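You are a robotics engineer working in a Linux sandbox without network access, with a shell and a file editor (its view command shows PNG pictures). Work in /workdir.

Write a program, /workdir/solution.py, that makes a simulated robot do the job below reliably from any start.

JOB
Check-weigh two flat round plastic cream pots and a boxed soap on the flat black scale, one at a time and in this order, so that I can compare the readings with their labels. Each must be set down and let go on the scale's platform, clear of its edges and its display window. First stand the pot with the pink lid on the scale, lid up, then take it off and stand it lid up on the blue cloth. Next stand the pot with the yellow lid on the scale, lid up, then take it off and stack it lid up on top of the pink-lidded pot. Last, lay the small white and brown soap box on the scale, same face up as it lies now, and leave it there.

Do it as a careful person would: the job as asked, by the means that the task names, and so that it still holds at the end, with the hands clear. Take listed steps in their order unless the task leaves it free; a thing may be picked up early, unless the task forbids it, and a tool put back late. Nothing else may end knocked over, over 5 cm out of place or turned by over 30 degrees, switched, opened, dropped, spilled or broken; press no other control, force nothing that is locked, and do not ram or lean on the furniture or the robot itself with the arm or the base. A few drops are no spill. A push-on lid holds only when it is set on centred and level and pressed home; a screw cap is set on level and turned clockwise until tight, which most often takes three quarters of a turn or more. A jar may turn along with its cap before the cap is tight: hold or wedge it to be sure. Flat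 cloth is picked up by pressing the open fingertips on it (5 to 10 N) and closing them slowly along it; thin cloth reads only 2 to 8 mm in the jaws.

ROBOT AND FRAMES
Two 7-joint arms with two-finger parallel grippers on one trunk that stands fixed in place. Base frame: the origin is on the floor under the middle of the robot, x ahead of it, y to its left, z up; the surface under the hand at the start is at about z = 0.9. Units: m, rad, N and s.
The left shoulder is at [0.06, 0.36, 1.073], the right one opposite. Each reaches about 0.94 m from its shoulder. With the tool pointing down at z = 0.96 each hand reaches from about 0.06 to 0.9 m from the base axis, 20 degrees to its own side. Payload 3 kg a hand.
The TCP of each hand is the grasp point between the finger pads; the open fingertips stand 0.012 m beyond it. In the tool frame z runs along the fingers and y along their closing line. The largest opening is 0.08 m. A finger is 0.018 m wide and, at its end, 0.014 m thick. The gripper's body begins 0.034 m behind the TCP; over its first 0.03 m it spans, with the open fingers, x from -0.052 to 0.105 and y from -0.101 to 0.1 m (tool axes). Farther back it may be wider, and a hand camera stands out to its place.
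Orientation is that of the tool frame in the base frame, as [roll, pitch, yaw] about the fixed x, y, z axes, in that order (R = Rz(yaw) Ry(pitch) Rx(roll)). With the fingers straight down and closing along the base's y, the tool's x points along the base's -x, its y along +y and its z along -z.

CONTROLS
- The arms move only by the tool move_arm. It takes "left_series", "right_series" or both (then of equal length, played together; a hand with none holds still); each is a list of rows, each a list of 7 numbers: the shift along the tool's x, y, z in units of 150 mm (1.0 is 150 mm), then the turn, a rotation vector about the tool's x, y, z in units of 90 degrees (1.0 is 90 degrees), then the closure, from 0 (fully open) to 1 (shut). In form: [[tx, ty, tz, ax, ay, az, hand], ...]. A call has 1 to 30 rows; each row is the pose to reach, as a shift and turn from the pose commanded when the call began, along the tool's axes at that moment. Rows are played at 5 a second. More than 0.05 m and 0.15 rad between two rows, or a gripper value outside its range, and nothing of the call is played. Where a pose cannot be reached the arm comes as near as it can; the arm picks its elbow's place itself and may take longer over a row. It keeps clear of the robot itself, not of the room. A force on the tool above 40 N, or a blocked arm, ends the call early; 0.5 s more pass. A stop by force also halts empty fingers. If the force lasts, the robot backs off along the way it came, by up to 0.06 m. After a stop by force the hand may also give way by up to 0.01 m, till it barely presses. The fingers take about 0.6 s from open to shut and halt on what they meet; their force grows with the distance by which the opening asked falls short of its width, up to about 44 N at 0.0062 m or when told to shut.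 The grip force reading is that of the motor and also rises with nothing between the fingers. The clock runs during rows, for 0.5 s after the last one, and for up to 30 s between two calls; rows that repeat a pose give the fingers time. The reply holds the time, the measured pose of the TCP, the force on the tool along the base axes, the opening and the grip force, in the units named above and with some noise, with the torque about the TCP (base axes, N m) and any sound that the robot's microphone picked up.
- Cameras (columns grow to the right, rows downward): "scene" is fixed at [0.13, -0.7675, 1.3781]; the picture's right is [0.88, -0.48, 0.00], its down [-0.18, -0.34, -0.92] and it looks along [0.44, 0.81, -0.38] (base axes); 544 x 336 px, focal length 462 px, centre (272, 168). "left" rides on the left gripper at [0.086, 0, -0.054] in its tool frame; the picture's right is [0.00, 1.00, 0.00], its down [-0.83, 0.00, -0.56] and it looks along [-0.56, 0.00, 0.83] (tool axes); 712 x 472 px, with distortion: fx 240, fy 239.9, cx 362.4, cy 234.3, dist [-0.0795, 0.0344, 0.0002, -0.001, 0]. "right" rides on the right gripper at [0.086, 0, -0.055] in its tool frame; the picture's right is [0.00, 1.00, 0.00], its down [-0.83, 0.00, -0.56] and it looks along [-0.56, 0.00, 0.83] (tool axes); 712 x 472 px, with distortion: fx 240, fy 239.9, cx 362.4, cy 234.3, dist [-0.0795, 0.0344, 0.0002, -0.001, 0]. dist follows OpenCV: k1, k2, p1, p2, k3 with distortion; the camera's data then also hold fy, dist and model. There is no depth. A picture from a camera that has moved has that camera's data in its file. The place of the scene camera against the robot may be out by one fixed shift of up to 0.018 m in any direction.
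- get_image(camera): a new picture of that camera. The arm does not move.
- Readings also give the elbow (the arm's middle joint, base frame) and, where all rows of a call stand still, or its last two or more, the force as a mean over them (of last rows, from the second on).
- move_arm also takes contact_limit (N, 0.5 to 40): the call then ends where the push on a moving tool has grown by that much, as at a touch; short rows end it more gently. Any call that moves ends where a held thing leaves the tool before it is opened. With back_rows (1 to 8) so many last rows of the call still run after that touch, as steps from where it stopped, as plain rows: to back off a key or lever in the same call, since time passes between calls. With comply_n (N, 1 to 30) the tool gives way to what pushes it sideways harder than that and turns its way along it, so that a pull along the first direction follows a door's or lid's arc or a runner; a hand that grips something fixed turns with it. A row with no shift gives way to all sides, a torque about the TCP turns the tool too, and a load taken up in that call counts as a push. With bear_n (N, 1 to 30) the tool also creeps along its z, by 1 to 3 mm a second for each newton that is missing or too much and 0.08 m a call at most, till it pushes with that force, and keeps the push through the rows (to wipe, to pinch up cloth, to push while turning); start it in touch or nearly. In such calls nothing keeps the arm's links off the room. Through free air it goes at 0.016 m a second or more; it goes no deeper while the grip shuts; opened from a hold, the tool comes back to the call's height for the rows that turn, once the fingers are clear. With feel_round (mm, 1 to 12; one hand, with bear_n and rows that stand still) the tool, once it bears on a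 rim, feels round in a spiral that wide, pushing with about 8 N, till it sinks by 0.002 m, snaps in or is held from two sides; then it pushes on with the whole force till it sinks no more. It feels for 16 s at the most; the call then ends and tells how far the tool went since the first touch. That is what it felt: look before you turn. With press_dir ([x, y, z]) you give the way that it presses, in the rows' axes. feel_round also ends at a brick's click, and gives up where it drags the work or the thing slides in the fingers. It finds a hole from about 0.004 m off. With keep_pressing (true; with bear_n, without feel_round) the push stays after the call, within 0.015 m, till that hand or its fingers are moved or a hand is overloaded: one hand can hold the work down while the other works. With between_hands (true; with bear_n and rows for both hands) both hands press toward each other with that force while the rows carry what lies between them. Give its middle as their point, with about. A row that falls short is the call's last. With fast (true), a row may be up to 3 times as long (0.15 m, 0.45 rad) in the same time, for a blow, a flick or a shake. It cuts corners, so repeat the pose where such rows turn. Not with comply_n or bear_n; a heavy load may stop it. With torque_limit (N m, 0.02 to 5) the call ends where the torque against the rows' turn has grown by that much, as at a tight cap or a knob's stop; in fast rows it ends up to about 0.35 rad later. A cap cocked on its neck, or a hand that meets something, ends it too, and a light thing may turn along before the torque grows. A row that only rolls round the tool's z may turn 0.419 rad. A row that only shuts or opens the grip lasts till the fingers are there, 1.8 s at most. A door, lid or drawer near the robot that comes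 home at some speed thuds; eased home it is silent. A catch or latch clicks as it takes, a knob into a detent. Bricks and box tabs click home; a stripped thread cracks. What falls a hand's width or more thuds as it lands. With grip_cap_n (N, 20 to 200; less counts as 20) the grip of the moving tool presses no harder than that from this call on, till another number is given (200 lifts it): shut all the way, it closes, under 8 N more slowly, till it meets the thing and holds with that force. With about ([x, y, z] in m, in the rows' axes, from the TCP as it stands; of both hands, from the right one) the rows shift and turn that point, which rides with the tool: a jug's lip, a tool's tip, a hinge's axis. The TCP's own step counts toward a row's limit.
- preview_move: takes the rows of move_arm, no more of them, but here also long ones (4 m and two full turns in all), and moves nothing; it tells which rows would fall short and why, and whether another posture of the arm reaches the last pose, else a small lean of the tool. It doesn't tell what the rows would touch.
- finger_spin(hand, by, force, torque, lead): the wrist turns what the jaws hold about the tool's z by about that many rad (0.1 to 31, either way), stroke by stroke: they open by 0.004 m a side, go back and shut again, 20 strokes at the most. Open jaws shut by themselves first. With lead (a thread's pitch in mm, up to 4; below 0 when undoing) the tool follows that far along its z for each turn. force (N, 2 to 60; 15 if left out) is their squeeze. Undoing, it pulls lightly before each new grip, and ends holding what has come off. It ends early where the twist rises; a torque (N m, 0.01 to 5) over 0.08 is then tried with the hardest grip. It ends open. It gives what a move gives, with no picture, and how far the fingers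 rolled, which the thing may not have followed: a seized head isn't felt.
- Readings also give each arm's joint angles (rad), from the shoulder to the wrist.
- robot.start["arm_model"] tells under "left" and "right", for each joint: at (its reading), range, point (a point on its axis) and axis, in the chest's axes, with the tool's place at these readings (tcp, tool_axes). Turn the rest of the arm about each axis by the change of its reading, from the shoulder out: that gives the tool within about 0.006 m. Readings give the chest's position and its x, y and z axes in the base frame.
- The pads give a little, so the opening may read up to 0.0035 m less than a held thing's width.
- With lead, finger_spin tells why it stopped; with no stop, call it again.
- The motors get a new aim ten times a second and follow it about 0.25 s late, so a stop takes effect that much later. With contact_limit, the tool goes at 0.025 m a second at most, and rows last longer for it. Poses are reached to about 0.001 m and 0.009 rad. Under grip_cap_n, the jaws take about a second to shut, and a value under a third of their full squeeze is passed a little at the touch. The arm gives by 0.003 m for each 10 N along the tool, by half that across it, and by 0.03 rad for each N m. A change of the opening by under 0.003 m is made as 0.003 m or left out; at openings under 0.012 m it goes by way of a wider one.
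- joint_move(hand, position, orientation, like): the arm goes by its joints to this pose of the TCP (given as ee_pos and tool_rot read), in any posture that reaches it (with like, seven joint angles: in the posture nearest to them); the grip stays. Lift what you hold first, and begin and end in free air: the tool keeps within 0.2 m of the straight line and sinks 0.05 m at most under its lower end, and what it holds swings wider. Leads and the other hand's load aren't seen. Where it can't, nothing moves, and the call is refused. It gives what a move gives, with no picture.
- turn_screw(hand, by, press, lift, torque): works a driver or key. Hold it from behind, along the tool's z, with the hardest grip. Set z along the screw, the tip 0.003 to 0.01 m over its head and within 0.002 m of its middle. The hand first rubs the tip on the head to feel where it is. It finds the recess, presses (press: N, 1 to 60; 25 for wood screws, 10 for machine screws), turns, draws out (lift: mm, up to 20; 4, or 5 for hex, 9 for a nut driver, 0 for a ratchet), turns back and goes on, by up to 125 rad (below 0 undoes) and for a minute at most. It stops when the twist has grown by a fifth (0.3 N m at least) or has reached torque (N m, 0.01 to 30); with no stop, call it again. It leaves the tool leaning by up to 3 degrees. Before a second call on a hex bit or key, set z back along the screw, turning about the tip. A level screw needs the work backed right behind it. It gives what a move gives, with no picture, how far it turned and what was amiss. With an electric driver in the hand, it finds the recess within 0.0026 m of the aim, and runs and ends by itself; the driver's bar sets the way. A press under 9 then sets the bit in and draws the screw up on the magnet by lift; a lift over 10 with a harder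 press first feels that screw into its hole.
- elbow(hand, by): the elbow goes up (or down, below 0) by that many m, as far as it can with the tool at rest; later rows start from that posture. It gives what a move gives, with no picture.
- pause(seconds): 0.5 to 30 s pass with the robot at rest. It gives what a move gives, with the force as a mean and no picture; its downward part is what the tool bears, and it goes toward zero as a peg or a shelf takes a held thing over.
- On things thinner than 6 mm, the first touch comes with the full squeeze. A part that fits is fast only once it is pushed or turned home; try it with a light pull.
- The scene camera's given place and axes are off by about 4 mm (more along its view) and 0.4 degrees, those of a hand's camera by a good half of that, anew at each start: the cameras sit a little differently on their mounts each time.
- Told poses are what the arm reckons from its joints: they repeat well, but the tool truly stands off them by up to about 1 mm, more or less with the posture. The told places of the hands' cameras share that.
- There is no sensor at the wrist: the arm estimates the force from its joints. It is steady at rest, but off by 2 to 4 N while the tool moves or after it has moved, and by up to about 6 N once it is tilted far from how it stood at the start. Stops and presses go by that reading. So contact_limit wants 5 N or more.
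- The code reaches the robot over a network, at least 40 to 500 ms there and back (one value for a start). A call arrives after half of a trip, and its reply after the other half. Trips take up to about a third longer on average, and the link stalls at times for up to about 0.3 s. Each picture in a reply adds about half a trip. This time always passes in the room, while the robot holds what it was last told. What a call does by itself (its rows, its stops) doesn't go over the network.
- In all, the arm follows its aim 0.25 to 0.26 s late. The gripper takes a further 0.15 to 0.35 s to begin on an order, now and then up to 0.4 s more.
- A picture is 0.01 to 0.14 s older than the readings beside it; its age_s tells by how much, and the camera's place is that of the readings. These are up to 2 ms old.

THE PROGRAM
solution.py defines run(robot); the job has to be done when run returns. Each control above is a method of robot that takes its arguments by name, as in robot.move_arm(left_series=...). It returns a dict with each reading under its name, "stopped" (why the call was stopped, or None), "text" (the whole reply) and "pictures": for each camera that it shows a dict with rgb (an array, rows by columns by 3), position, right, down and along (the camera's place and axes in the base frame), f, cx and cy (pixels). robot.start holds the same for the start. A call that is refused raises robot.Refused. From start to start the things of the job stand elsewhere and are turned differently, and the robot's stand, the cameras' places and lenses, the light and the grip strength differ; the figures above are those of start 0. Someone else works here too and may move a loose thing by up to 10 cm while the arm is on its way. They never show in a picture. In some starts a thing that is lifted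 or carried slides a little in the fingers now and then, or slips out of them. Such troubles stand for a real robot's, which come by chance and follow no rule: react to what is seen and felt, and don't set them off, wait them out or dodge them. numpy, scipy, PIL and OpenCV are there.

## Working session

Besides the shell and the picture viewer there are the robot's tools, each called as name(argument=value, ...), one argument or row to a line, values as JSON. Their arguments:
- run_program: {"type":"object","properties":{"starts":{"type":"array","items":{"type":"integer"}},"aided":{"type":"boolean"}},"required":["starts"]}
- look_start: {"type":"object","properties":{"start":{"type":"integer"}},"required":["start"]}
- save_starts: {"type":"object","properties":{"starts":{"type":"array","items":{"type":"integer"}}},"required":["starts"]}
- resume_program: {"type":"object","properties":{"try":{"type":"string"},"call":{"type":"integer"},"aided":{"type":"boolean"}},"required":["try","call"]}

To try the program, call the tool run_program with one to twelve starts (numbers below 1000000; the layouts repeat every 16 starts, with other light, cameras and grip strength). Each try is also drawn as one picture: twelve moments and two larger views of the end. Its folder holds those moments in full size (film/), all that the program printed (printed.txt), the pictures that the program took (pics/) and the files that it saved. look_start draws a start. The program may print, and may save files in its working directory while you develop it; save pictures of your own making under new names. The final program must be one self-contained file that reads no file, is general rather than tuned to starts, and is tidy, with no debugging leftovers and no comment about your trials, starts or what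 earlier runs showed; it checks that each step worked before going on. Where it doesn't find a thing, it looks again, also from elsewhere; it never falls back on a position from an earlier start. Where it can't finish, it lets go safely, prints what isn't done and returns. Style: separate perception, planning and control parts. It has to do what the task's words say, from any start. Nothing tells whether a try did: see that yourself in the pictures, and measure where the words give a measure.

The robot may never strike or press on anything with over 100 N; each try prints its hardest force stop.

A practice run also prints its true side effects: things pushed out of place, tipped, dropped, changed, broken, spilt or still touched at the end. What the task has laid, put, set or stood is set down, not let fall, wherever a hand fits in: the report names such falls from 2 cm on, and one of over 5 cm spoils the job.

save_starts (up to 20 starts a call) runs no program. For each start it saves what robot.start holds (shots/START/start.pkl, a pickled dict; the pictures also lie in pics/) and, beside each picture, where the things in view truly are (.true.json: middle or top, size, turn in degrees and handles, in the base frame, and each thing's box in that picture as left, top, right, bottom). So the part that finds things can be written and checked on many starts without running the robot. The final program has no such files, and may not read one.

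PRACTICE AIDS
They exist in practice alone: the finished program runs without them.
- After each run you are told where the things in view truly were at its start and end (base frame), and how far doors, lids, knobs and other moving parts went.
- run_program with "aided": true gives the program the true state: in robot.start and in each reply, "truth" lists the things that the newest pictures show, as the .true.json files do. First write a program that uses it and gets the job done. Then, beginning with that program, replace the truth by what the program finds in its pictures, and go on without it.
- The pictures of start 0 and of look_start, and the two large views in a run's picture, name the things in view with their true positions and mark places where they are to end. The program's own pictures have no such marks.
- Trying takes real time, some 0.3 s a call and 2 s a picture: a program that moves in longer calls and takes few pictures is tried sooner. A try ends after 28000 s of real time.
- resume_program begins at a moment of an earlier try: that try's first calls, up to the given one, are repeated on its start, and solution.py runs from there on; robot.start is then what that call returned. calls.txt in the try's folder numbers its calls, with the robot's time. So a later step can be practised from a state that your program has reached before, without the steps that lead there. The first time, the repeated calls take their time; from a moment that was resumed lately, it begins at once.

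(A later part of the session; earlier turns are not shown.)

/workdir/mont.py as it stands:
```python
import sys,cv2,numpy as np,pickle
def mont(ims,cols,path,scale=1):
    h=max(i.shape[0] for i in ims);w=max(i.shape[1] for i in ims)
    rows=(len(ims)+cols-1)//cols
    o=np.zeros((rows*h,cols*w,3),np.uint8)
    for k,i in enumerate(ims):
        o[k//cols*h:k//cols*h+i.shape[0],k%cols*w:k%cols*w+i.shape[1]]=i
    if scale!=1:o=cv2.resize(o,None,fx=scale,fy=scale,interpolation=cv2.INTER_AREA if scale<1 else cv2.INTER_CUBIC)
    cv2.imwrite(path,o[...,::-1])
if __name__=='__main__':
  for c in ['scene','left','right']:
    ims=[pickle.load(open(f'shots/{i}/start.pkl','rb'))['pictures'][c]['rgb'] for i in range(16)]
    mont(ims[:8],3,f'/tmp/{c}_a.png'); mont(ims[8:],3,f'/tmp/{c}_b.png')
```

View /tmp/scene_a.png

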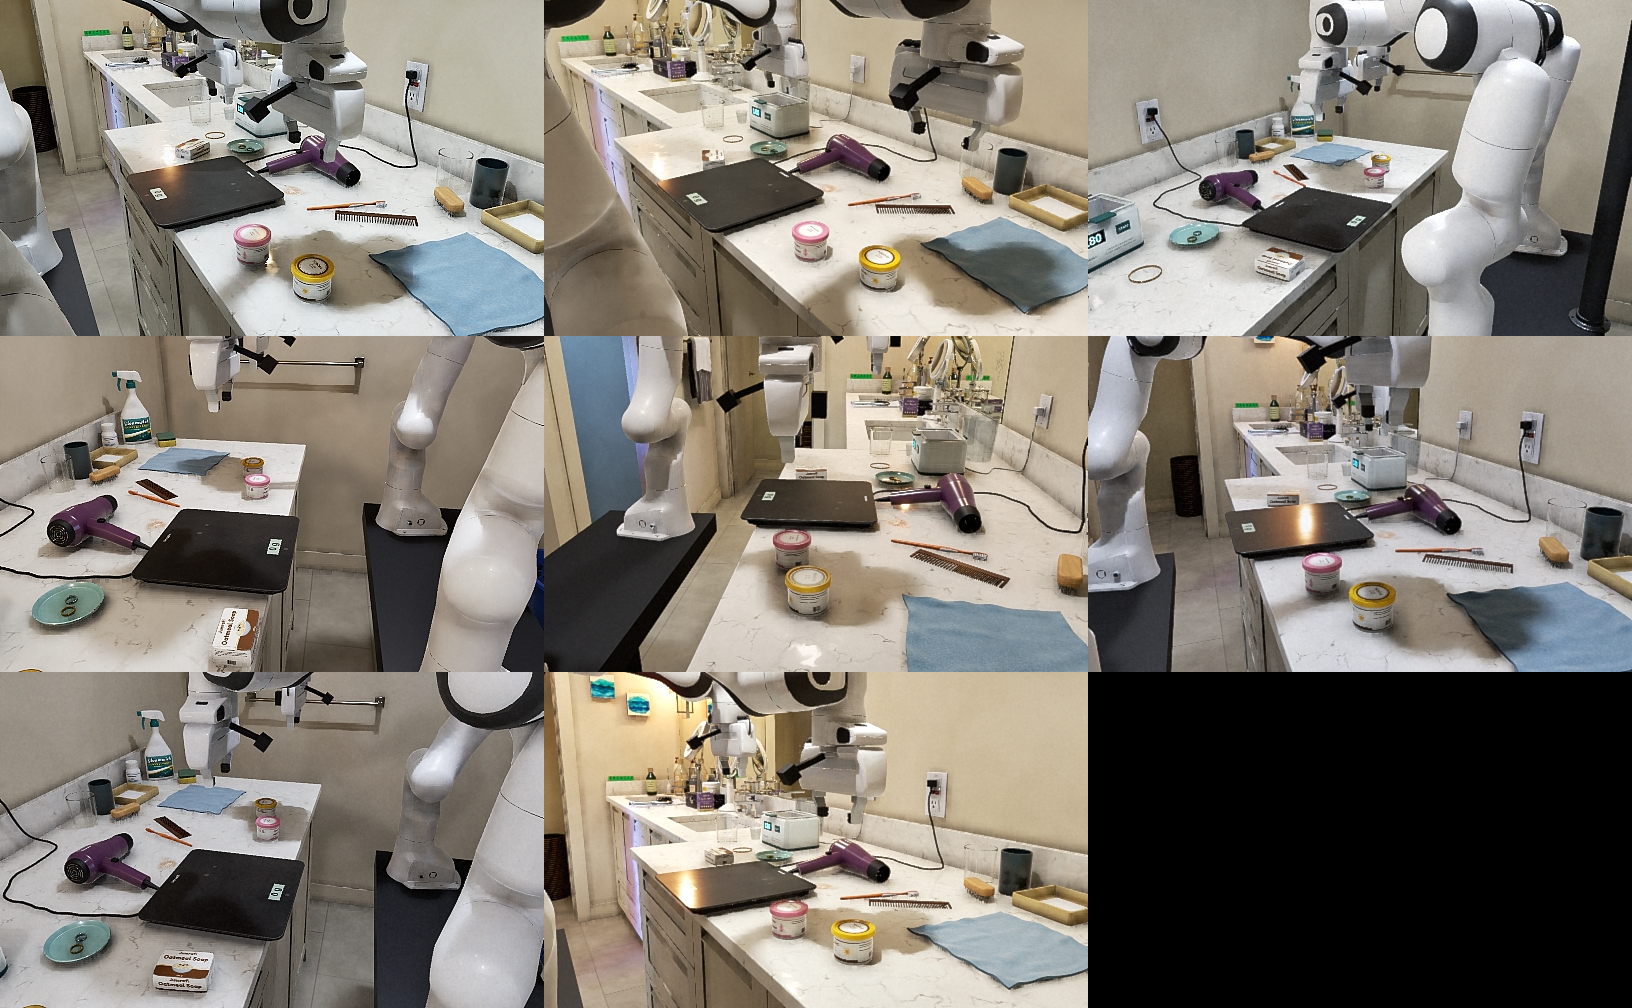

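View /tmp/left_a.png

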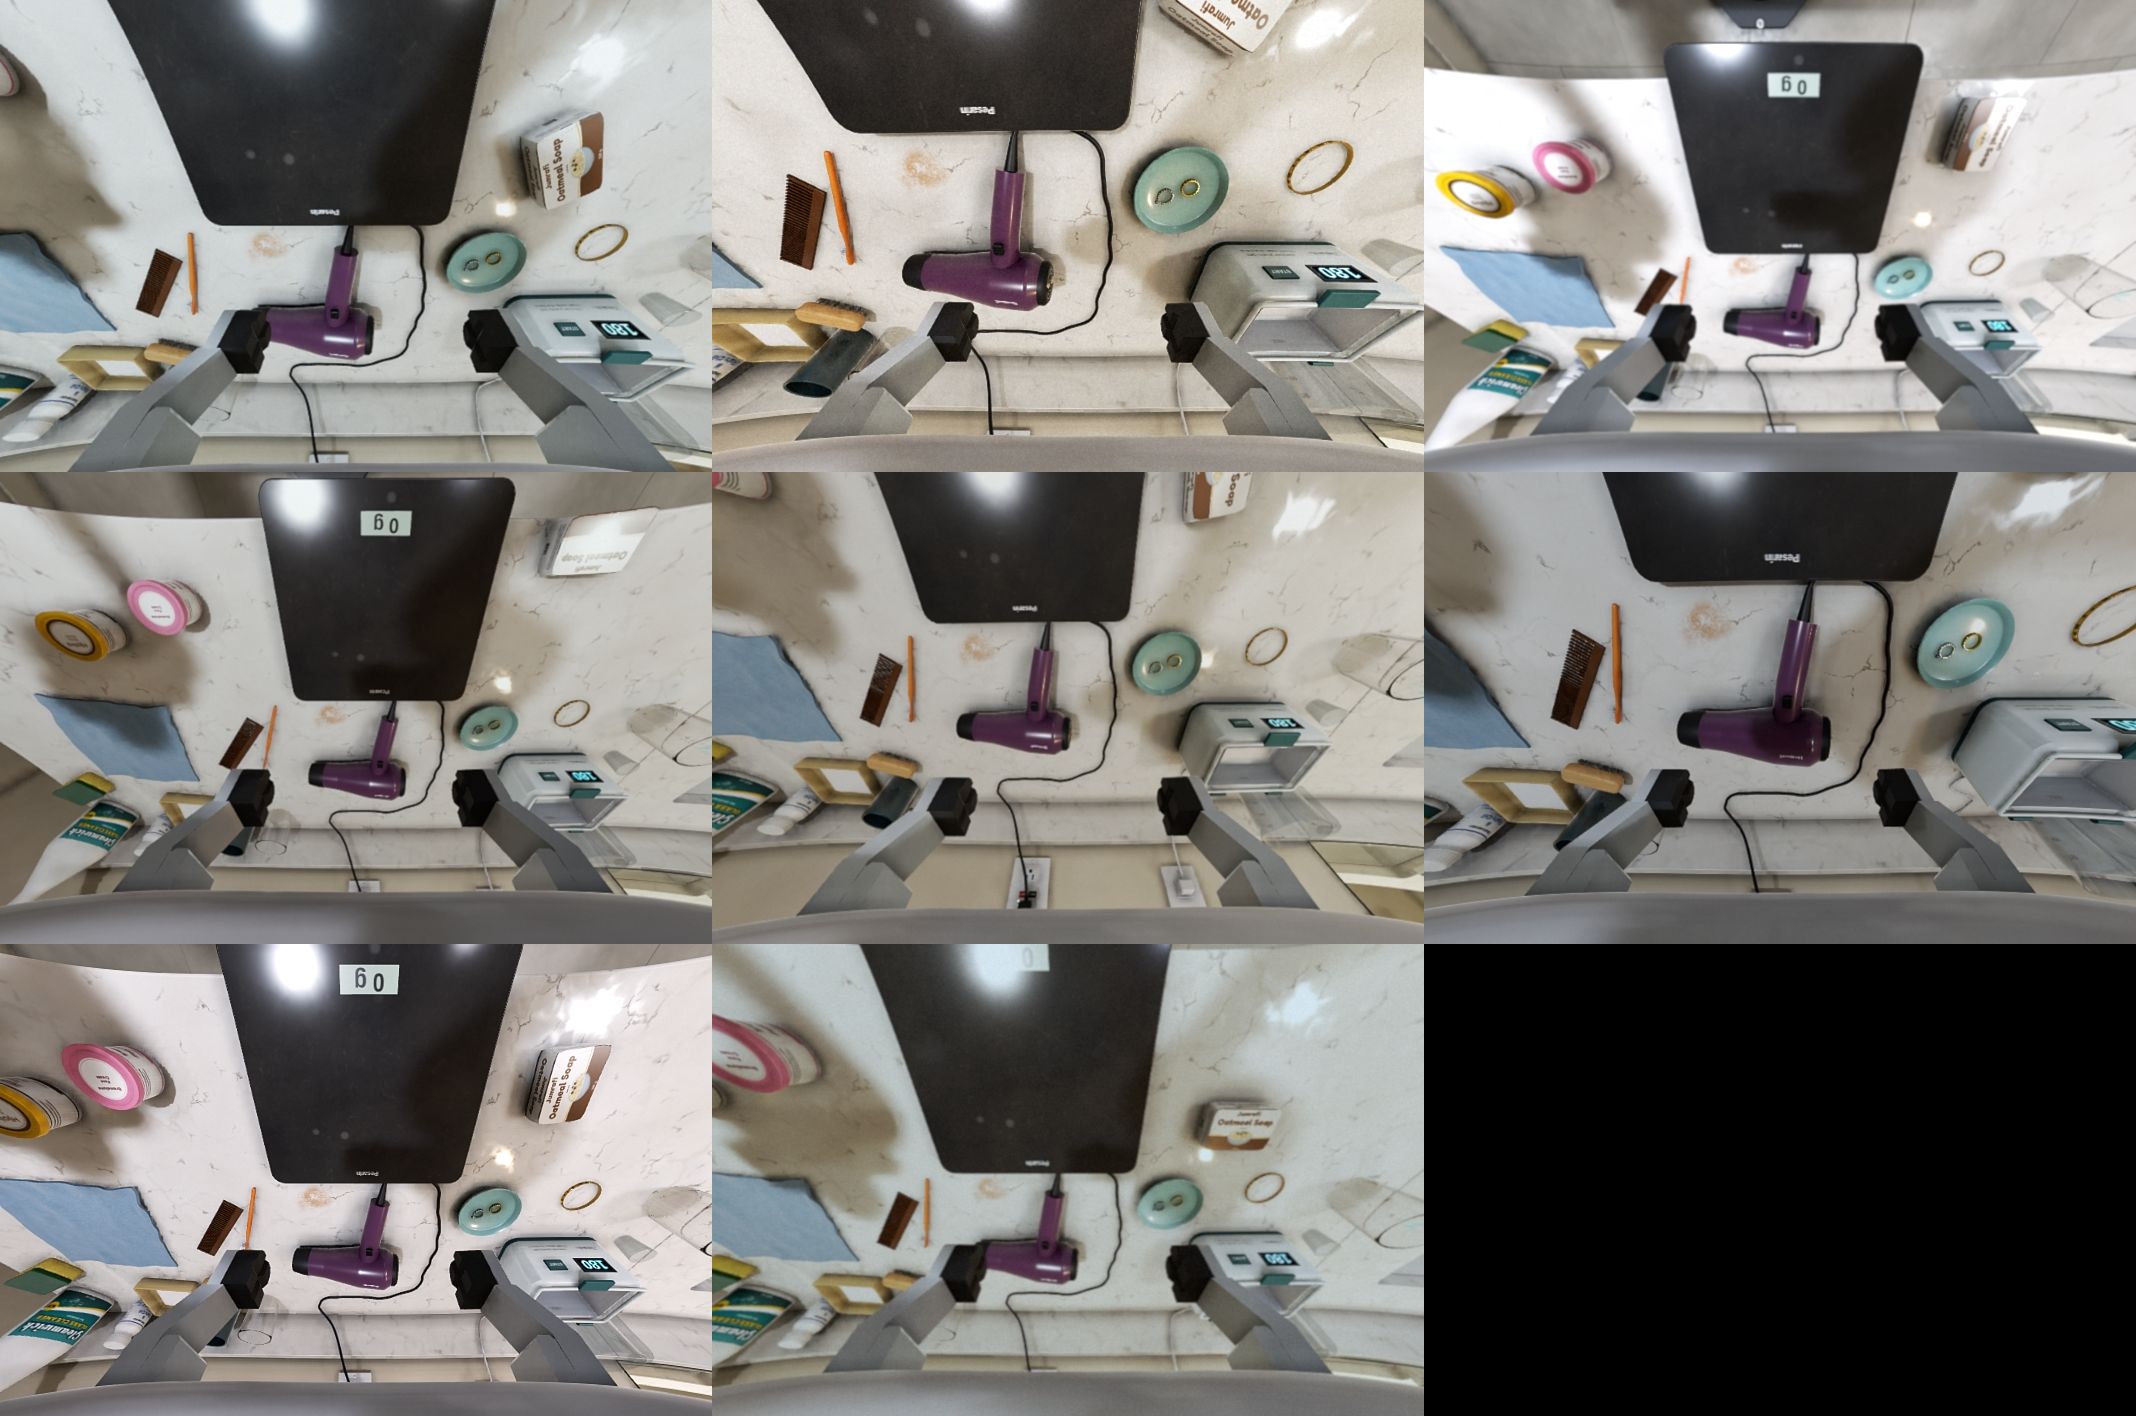

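View /tmp/right_b.png

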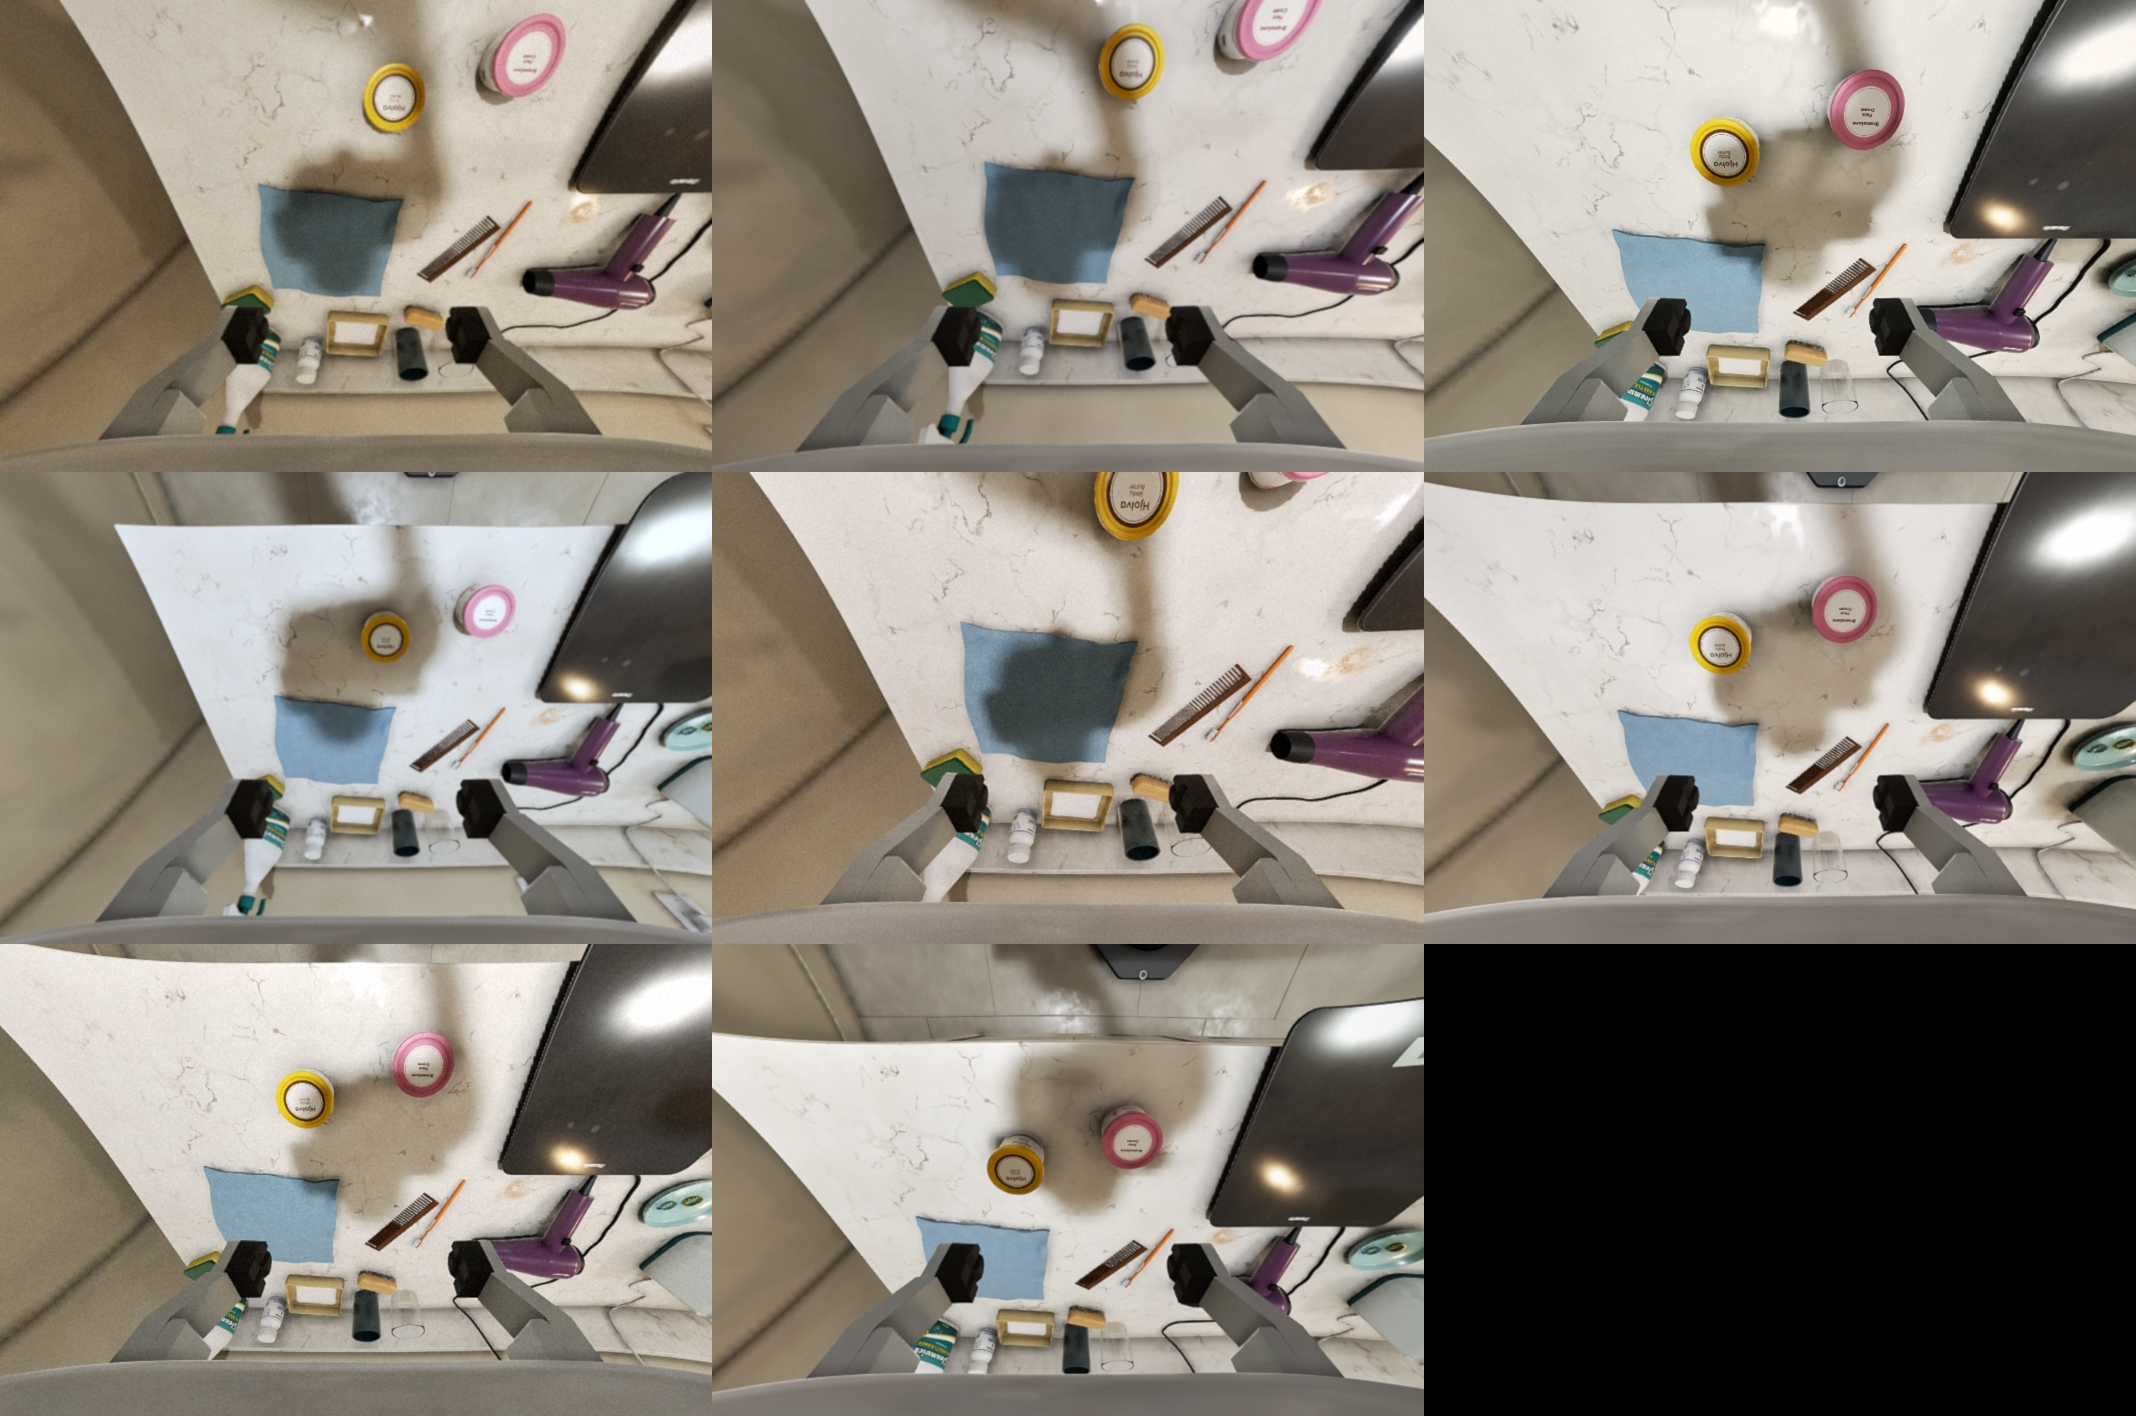

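```bash
cd /workdir; cat > solution.py <<'E'
import numpy as np, pickle, time
from scipy.spatial.transform import Rotation as Rot
def down(yaw): return Rot.from_euler('xyz',[np.pi,0,np.pi+yaw])
class A:
    def __init__(s,robot): s.r=robot; s.last=robot.start; s.cl={'left':0,'right':0}; s.log=[]
    def pose(s,h): return np.array(s.last[h+'_ee_pos']),Rot.from_euler('xyz',s.last[h+'_tool_rot'])
    def rows(s,h,p,R,step=0.04):
        p0,R0=s.pose(h); d=R0.inv().apply(np.array(p)-p0); w=(R0.inv()*R).as_rotvec()
        n=int(max(1,np.ceil(np.linalg.norm(d)/step),np.ceil(np.linalg.norm(w)/0.13)))
        return [[*(d*k/n/0.15),*(w*k/n/(np.pi/2)),s.cl[h]] for k in range(1,n+1)]
    def go(s,h,p,yaw=0,step=0.04,**kw):
        s.last=s.r.move_arm(**{h+'_series':s.rows(h,p,down(yaw),step)},**kw); s.show(h,'go',p); return s.last
    def grip(s,h,c,**kw):
        s.cl[h]=c; s.last=s.r.move_arm(**{h+'_series':[[0]*6+[c]]*2},**kw); s.show(h,'grip',c)
    def show(s,h,*a):
        l=s.last; print(*a,'|',l['clock'],l[h+'_ee_pos'],l[h+'_tool_rot'],l[h+'_ft_force'],l[h+'_gripper_width'],l[h+'_finger_force'],l['stopped'],list(l.get('pictures',{})))
def run(robot):
    a=A(robot)
    T={t['name']:t for t in robot.start['truth']}
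    p=np.array(T['face cream jar']['centre']); sc=np.array(T['bathroom scale pan']['top'])
    a.go('left',[0.42,0.48,1.15]); print(a.last['text'])
    a.go('right',[p[0],p[1],1.05]); r=robot.get_image(camera='right'); print(r.keys(),r['text'])
    a.go('right',[p[0],p[1],0.985]); a.go('right',[p[0],p[1],0.985]); robot.get_image(camera='right')
    a.go('right',[p[0],p[1],0.928],step=0.01,contact_limit=8); robot.get_image(camera='right'); robot.get_image(camera='scene')
    a.grip('right',1,grip_cap_n=20); print(a.last['text']); robot.get_image(camera='right'); robot.get_image(camera='scene')
    a.last=robot.pause(seconds=1); a.show('right','pause')
    a.go('right',[p[0],p[1],0.98],step=0.02); robot.get_image(camera='scene')
    a.last=robot.pause(seconds=1); a.show('right','pause')
    a.go('right',[sc[0],sc[1]-0.03,0.98]); a.go('right',[sc[0],sc[1]-0.03,0.965])
    a.go('right',[sc[0],sc[1]-0.03,0.94],step=0.003,contact_limit=5); print(a.last['text'])
    a.last=robot.pause(seconds=1); a.show('right','pause')
    a.grip('right',0)
    a.go('right',[sc[0],sc[1]-0.03,1.05]); r=robot.get_image(camera='right'); robot.get_image(camera='scene')
    print([t for t in r['truth'] if t['name'] in('lid','face cream jar')])
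E
```

```text
(no output)
```

run_program(
  starts=[0],
  aided=true,
)

```text
start 0: the program ran to its end; ended at 24 s after 24 calls; force stops 0; side effects: none; picture: runs/002_start0/film.png
truly, at the start (base frame, m): face cream jar middle [0.44, -0.1, 0.925], turned -90.0 degrees; bathroom scale pan top [0.475, 0.205, 0.924], turned -90.0 degrees; blue cleaning cloth middle [0.735, -0.34, 0.903], its own corners [[0.627, -0.208, 0.909], [0.602, -0.44, 0.903], [0.837, -0.462, 0.905], [0.86, -0.235, 0.904]], 100% lying open; small cream jar middle [0.48, -0.24, 0.925], turned -90.0 degrees; soap box middle [0.527, 0.47, 0.917], turned -150.0 degrees; lid middle [0.48, -0.24, 0.948], turned -90.0 degrees; lid middle [0.44, -0.1, 0.948], turned -90.0 degrees; bathroom scale middle [0.457, 0.205, 0.912], turned -90.0 degrees; dryer switch middle [0.733, 0.21, 0.957], slid to -0.0 (shut 0.0, open 0.012); sapphire ring middle [0.688, 0.413, 0.906], turned -50.0 degrees; ring dish middle [0.68, 0.43, 0.909], turned -90.0 degrees; hair dryer middle [0.726, 0.164, 0.931], turned -90.0 degrees; gold band ring middle [0.675, 0.444, 0.906], turned -50.0 degrees; comb middle [0.74, -0.095, 0.902], turned -38.0 degrees; orange toothbrush middle [0.716, -0.027, 0.904], turned 65.0 degrees; cleaner start key middle [0.759, 0.558, 0.97], slid to -0.0 (shut 0.0, open 0.002)
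truly, at the end (base frame, m): face cream jar middle [0.476, 0.174, 0.949], turned -90.0 degrees; bathroom scale pan top [0.475, 0.205, 0.924], turned -90.0 degrees; blue cleaning cloth middle [0.735, -0.34, 0.903], its own corners [[0.627, -0.208, 0.909], [0.602, -0.44, 0.903], [0.837, -0.462, 0.905], [0.86, -0.235, 0.904]], 100% lying open; small cream jar middle [0.48, -0.24, 0.925], turned -90.0 degrees; soap box middle [0.527, 0.47, 0.917], turned -150.0 degrees; lid middle [0.476, 0.174, 0.972], turned -90.0 degrees; bathroom scale middle [0.457, 0.205, 0.912], turned -90.0 degrees; dryer switch middle [0.733, 0.21, 0.957], slid to -0.0 (shut 0.0, open 0.012); hair dryer middle [0.726, 0.164, 0.931], turned -90.0 degrees; sapphire ring middle [0.688, 0.413, 0.906], turned -50.0 degrees; gold band ring middle [0.675, 0.444, 0.906], turned -50.0 degrees; orange toothbrush middle [0.716, -0.027, 0.904], turned 65.0 degrees; ring dish middle [0.68, 0.43, 0.909], turned -90.0 degrees; gold bangle middle [0.65, 0.6, 0.902], turned -50.0 degrees; cleaner start key middle [0.759, 0.558, 0.97], slid to -0.0 (shut 0.0, open 0.002); comb middle [0.74, -0.095, 0.902], turned -38.0 degrees
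truly, parts that move: dryer switch slides from 0 (shut) to 12 (open) mm: -0 at the start, -0 to -0 on the way, -0 at the end; cleaner start key slides from 0 (shut) to 2 (open) mm: -0 at the start, -0 to -0 on the way, -0 at the end; top dressing drawer slides from 0 (shut) to 420 (open) mm: 0 at the start, 0 to 0 on the way, 0 at the end
[0.0, 1.0, 0.0], [0.0, 0.0, 1.0]]
pause | 12.5 [0.4398, -0.1, 0.9284] [3.14, -0.005, -3.141] [-0.7, -1.1, 5.4] 0.0628 17.6 None []
go [np.float64(0.44), np.float64(-0.1), 0.98] | 13.7 [0.4392, -0.0996, 0.9796] [-3.14, 0.003, 3.141] [0.2, 0.4, -1.7] 0.0628 18.0 None []
pause | 15.3 [0.4394, -0.1, 0.9798] [-3.14, 0.003, 3.141] [-0.1, 0.2, -1.4] 0.0628 17.2 None []
go [np.float64(0.475), np.float64(0.175), 0.98] | 17.3 [0.4755, 0.175, 0.9809] [-3.14, 0.005, 3.141] [-0.1, 0.1, -0.8] 0.0628 17.7 None []
go [np.float64(0.475), np.float64(0.175), 0.965] | 18.1 [0.475, 0.1747, 0.9646] [3.138, -0.004, -3.141] [-0.5, 0.1, -0.6] 0.0628 17.7 None []
go [np.float64(0.475), np.float64(0.175), 0.94] | 19.9 [0.4753, 0.1748, 0.9523] [3.138, -0.004, -3.141] [-0.8, 1.3, 0.8] 0.0628 17.2 stopped in row 6 (right hand): the force on the tool changed by as much as was asked; the commanded pose now lies on the row's line, as far along as the tool got []
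clock: 19.9
left_ee_pos: [0.4195, 0.4796, 1.1496]
left_tool_rot: [-3.142, 0.0, 3.14]
left_ft_force: [1.0, -1.4, -3.6]
left_torque: [0.22, 0.01, 0.05]
left_gripper_width: 0.08
left_finger_force: 0.0
left_joint angles: [-0.068, -0.583, -0.208, 2.419, -0.119, 1.299, -0.211]
left_elbow: [-0.048, 0.37, 1.381]
right_ee_pos: [0.4753, 0.1748, 0.9523]
right_tool_rot: [3.138, -0.004, -3.141]
right_ft_force: [-0.8, 1.3, 0.8]
right_torque: [-0.17, -0.08, 0.07]
right_gripper_width: 0.0628
right_finger_force: 17.2
right_joint angles: [0.56, 0.546, 0.414, 1.66, -0.248, 0.988, 1.056]
right_elbow: [0.236, -0.21, 1.3041]
right joints allow a turn about the tool's z of: [1.047, -5.061]
chest position: [0.0001, 0.0, 1.0731]
chest axes: [[1.0, 0.0, 0.0], [0.0, 1.0, 0.0], [0.0, 0.0, 1.0]]
stopped in row 6 (right hand): the force on the tool changed by as much as was asked; the commanded pose now lies on the row's line, as far along as the tool got
pause | 21.5 [0.4754, 0.1747, 0.9523] [3.138, -0.004, -3.141] [-0.8, 0.7, 1.1] 0.0628 17.3 None []
grip 0 | 22.9 [0.4754, 0.1747, 0.9523] [3.138, -0.004, -3.141] [-0.6, 1.0, 1.2] 0.08 0.1 None []
go [np.float64(0.475), np.float64(0.175), 1.05] | 24.1 [0.474, 0.1752, 1.0506] [-3.136, 0.002, 3.142] [-0.4, 0.7, -0.8] 0.08 0.0 None []
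[{'name': 'face cream jar', 'centre': [0.476, 0.174, 0.949], 'size': [0.064, 0.064, 0.049], 'yaw': -90.0, 'tilt': 0, 'foot_top_z': [0.924, 0.973]}, {'name': 'lid', 'centre': [0.476, 0.174, 0.972], 'size': [0.072, 0.072, 0.01], 'yaw': -90.0, 'tilt': 0, 'foot_top_z': [0.967, 0.977]}]
```

```bash
cd /workdir; ls runs/002_start0 runs/002_start0/*/; cat runs/002_start0/printed.txt | cut -c1-220 | grep -E "^(go|grip|pause|dict)"; cat runs/002_start0/calls.txt | cut -c1-150 | head -8
python3 - <<'E'
import cv2,glob
from mont import mont
f=sorted(glob.glob('runs/002_start0/pics/*.png'));print(f)
ims=[cv2.imread(x)[...,::-1] for x in f if '000_' not in x]
mont(ims,3,'/tmp/a.png')
E
```

```text
runs/002_start0:
calls.txt
film
film.png
pics
printed.txt
solution.py

runs/002_start0/film/:
00_0s.png
01_5s.png
02_5s.png
03_8s.png
04_11s.png
05_11s.png
06_14s.png
07_14s.png
08_20s.png
09_24s.png
10_24s.png
11_24s.png

runs/002_start0/pics/:
000_left.json
000_left.png
000_right.json
000_right.png
000_scene.json
000_scene.png
003_right.json
003_right.png
007_right.json
007_right.png
009_right.json
009_right.png
010_scene.json
010_scene.png
012_right.json
012_right.png
013_scene.json
013_scene.png
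016_scene.json
016_scene.png
025_right.json
025_right.png
026_scene.json
026_scene.png
go [0.42, 0.48, 1.15] | 2.0 [0.4187, 0.4799, 1.1499] [-3.14, 0.001, 3.14] [-1.4, -1.7, -2.1] 0.08 0.1 None []
go [np.float64(0.44), np.float64(-0.1), 1.05] | 3.4 [0.4402, -0.0998, 1.0499] [-3.138, 0.0, 3.142] [0.5, 0.7, 1.2] 0.08 0.1 None []
dict_keys(['stopped', 'text', 'taken', 'truth', 'pictures']) taken
go [np.float64(0.44), np.float64(-0.1), 0.985] | 4.5 [0.4396, -0.0995, 0.9851] [3.136, 0.0, -3.141] [-0.8, 0.3, 0.9] 0.08 0.0 None []
go [np.float64(0.44), np.float64(-0.1), 0.985] | 5.3 [0.4404, -0.1001, 0.9851] [-3.138, 0.003, -3.14] [-0.6, 1.3, 0.0] 0.08 0.1 None []
go [np.float64(0.44), np.float64(-0.1), 0.928] | 8.3 [0.4399, -0.1, 0.9284] [3.14, -0.005, -3.14] [0.8, 0.5, 0.2] 0.08 0.1 None []
grip 1 | 10.7 [0.4399, -0.1, 0.9284] [3.14, -0.005, -3.14] [-0.1, -0.4, 3.1] 0.0628 17.7 None []
pause | 12.5 [0.4398, -0.1, 0.9284] [3.14, -0.005, -3.141] [-0.7, -1.1, 5.4] 0.0628 17.6 None []
go [np.float64(0.44), np.float64(-0.1), 0.98] | 13.7 [0.4392, -0.0996, 0.9796] [-3.14, 0.003, 3.141] [0.2, 0.4, -1.7] 0.0628 18.0 None []
pause | 15.3 [0.4394, -0.1, 0.9798] [-3.14, 0.003, 3.141] [-0.1, 0.2, -1.4] 0.0628 17.2 None []
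go [np.float64(0.475), np.float64(0.175), 0.98] | 17.3 [0.4755, 0.175, 0.9809] [-3.14, 0.005, 3.141] [-0.1, 0.1, -0.8] 0.0628 17.7 None []
go [np.float64(0.475), np.float64(0.175), 0.965] | 18.1 [0.475, 0.1747, 0.9646] [3.138, -0.004, -3.141] [-0.5, 0.1, -0.6] 0.0628 17.7 None []
go [np.float64(0.475), np.float64(0.175), 0.94] | 19.9 [0.4753, 0.1748, 0.9523] [3.138, -0.004, -3.141] [-0.8, 1.3, 0.8] 0.0628 17.2 stopped in row 6 (right hand): the force on the tool changed by as much as was asked; t
pause | 21.5 [0.4754, 0.1747, 0.9523] [3.138, -0.004, -3.141] [-0.8, 0.7, 1.1] 0.0628 17.3 None []
grip 0 | 22.9 [0.4754, 0.1747, 0.9523] [3.138, -0.004, -3.141] [-0.6, 1.0, 1.2] 0.08 0.1 None []
go [np.float64(0.475), np.float64(0.175), 1.05] | 24.1 [0.474, 0.1752, 1.0506] [-3.136, 0.002, 3.142] [-0.4, 0.7, -0.8] 0.08 0.0 None []
1 2.0 s move_arm
2 3.4 s move_arm
3 3.4 s get_image
4 4.5 s move_arm
5 5.3 s move_arm
6 5.4 s get_image
7 8.3 s move_arm
8 8.4 s get_image
['runs/002_start0/pics/000_left.png', 'runs/002_start0/pics/000_right.png', 'runs/002_start0/pics/000_scene.png', 'runs/002_start0/pics/003_right.png', 'runs/002_start0/pics/007_right.png', 'runs/002_start0/pics/009_right.png', 'runs/002_start0/pics/010_scene.png', 'runs/002_start0/pics/012_right.png', 'runs/002_start0/pics/013_scene.png', 'runs/002_start0/pics/016_scene.png', 'runs/002_start0/pics/025_right.png', 'runs/002_start0/pics/026_scene.png']
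```

View /tmp/a.png

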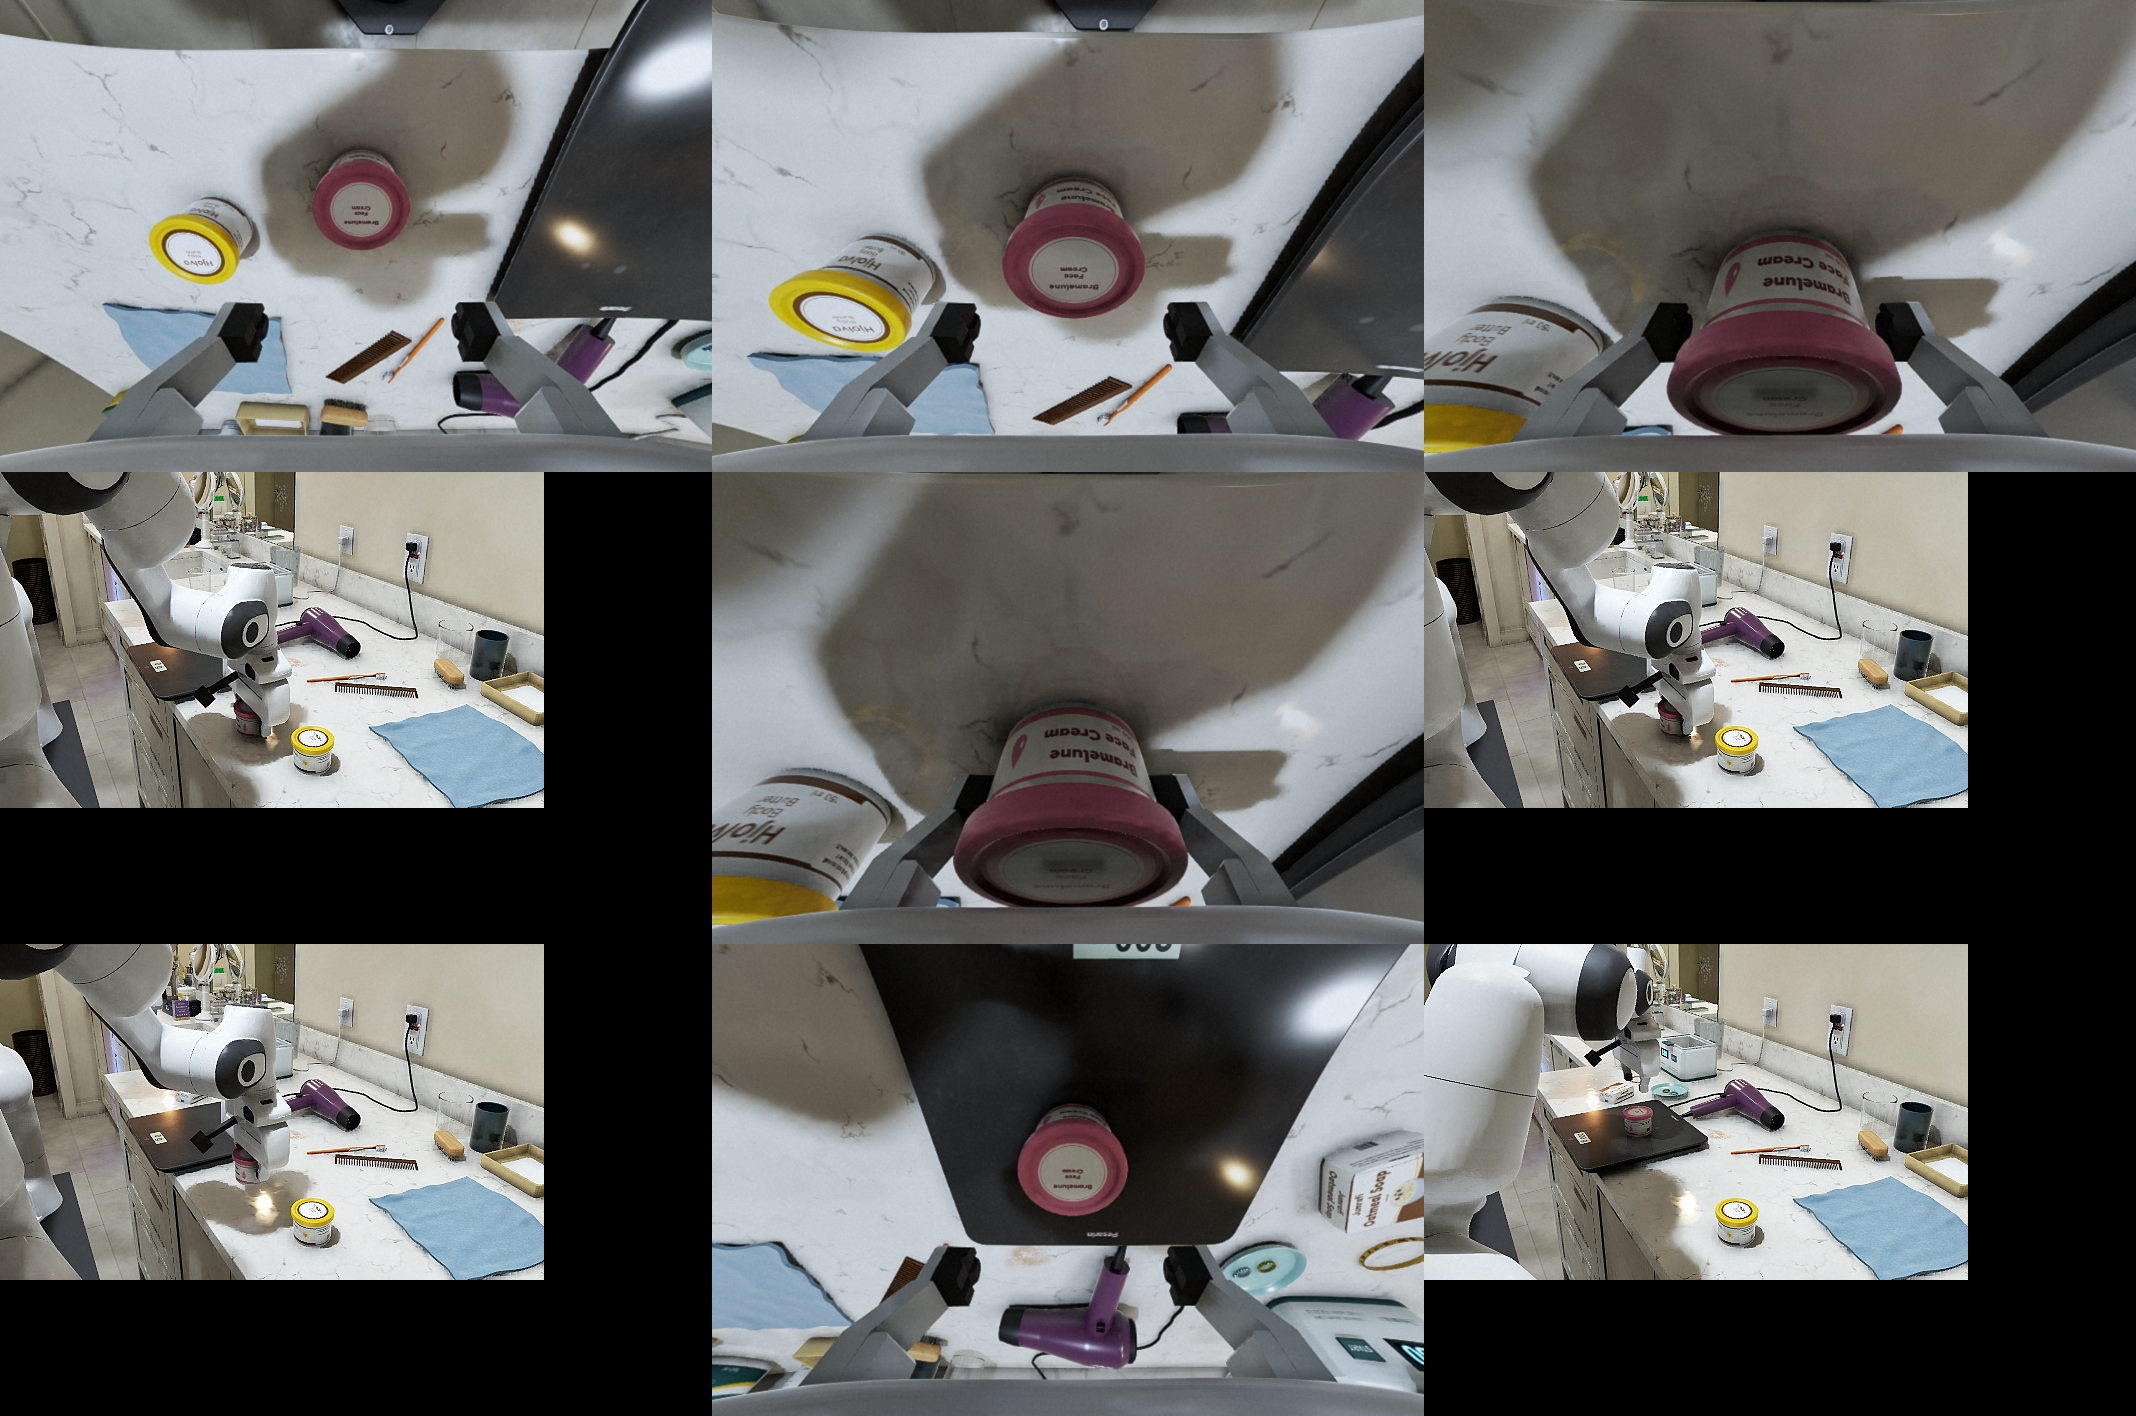

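```bash
cd /workdir; df -h . | tail -1; cat > solution.py <<'E'
import numpy as np, pickle, time
from scipy.spatial.transform import Rotation as Rot
def down(yaw): return Rot.from_euler('xyz',[np.pi,0,np.pi+yaw])
class A:
    def __init__(s,robot): s.r=robot; s.last=robot.start; s.cl={'left':0,'right':0}; s.log=[]; s.T={}; s.take(robot.start['truth'])
    def take(s,tr):
        for t in tr:
            n=t['name']
            if n in s.T and n!='lid' and 'centre' in t and np.linalg.norm(np.subtract(t['centre'],s.T[n]['centre']))>0.003: print('   TRUTH',n,t['centre'],t.get('yaw'),t.get('tilt'))
            s.T[n]=t
    def pose(s,h): return np.array(s.last[h+'_ee_pos']),Rot.from_euler('xyz',s.last[h+'_tool_rot'])
    def rows(s,h,p,R,step=0.04):
        p0,R0=s.pose(h); d=R0.inv().apply(np.array(p)-p0); w=(R0.inv()*R).as_rotvec()
        n=int(max(1,np.ceil(np.linalg.norm(d)/step),np.ceil(np.linalg.norm(w)/0.13)))
        n=min(n,30)
        return [[*(d*k/n/0.15),*(w*k/n/(np.pi/2)),s.cl[h]] for k in range(1,n+1)]
    def go(s,h,p,yaw=0,step=0.04,**kw):
        s.last=s.r.move_arm(**{h+'_series':s.rows(h,p,down(yaw),step)},**kw); s.show(h,'go',np.round(p,4).tolist()); return s.last
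    def grip(s,h,c,**kw):
        s.cl[h]=c; s.last=s.r.move_arm(**{h+'_series':[[0]*6+[c]]*2},**kw); s.show(h,'grip',c)
    def show(s,h,*a):
        l=s.last; print(*a,'|',l['clock'],l[h+'_ee_pos'],l[h+'_tool_rot'],l[h+'_ft_force'],l[h+'_gripper_width'],l[h+'_finger_force'],l['stopped'],[x for x in l['text'].split('\n') if 'sound' in x or 'hear' in x or 'short' in x])
    def look(s,h,tag):
        r=s.r.get_image(camera=h); s.take(r['truth']); print('look',tag)
        p={k:v for k,v in r['pictures'][h].items() if k!='rgb'}
        s.log.append(dict(tag=tag,cam=h,pic=p,truth=r['truth'],tcp=s.last[h+'_ee_pos'],rot=s.last[h+'_tool_rot'],width=s.last[h+'_gripper_width']))
        pickle.dump(s.log,open('log.pkl','wb'))
    def c(s,n): return np.array(s.T[n].get('centre',s.T[n].get('top')))
    def yaw(s,n):
        if n!='soap box': return 0
        return np.radians((s.T[n]['yaw']+90)%180-90)
    def pick(s,h,n,dz,hover):
        for k in range(4):
            p=s.c(n); y=s.yaw(n)
            s.go(h,p+[0,0,hover],y); s.look(h,'hover '+n)
            if np.linalg.norm(s.c(n)-p)<0.003: break
        s.go(h,p+[0,0,0.045],y); s.look(h,'low '+n)
        s.go(h,p+[0,0,dz],y,step=0.01,contact_limit=8); s.grip(h,1,grip_cap_n=20); return y
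    def carry(s,h,n,q,z,dz,hover,tag,zc=0.02):
        for k in range(3):
            y=s.pick(h,n,dz,hover); p=s.pose(h)[0]; foot=p[2]-s.T[n]['foot_top_z'][0]
            top=max(z,0.924)+zc+foot
            if s.go(h,[p[0],p[1],top],y,step=0.02)['stopped'] is None:
                s.look(h,'lifted '+n)
                if s.go(h,[q[0],q[1],top],y,step=0.03)['stopped'] is None:
                    s.look(h,'above '+tag+' '+n)
                    s.go(h,[q[0],q[1],z+foot+0.012],y,step=0.01)
                    s.go(h,[q[0],q[1],z+foot-0.008],y,step=0.003,contact_limit=5)
                    s.grip(h,0); s.go(h,[q[0],q[1],z+0.13],y,step=0.02); s.look(h,'placed '+tag+' '+n); return
            print(s.last['text'].split('\n')[-3:])
            s.look(h,'lost '+n); s.grip(h,0); s.go(h,s.pose(h)[0]+[0,0,0.12],y); s.look(h,'search '+n)
def run(robot):
    a=A(robot)
    a.go('left',[0.42,0.27,1.25]); a.look('left','survey left')
    a.go('left',[0.42,0.5,1.2]); a.look('left','survey left2')
    a.go('right',[0.45,-0.25,1.25]); a.look('right','survey right')
    p=a.c('face cream jar')
    for y in (0.8,-0.8):
        a.go('right',p+[0,0,0.085],y); a.look('right','calib')
    sc=a.c('bathroom scale pan')+[0,-0.03,0]; cl=a.c('blue cleaning cloth')+[-0.02,0.01,0]
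    a.carry('right','face cream jar',sc,0.924,0.002,0.085,'scale')
    a.carry('right','face cream jar',cl,0.903,0.002,0.085,'cloth',0.035)
    a.carry('right','small cream jar',sc,0.924,0.002,0.085,'scale')
    q=a.c('face cream jar')
    a.carry('right','small cream jar',q,q[2]+0.028,0.002,0.085,'stack',0.025)
    a.go('right',[q[0]-0.1,q[1],1.12]); a.look('right','stack check')
    a.go('right',[0.45,-0.3,1.2])
    a.carry('left','soap box',a.c('bathroom scale pan'),0.924,0.003,0.12,'scale')
    a.go('left',[0.42,0.35,1.2]); a.look('left','final')
E
```

```text
/dev/vda        252G  1.5G   80G   2% /
```

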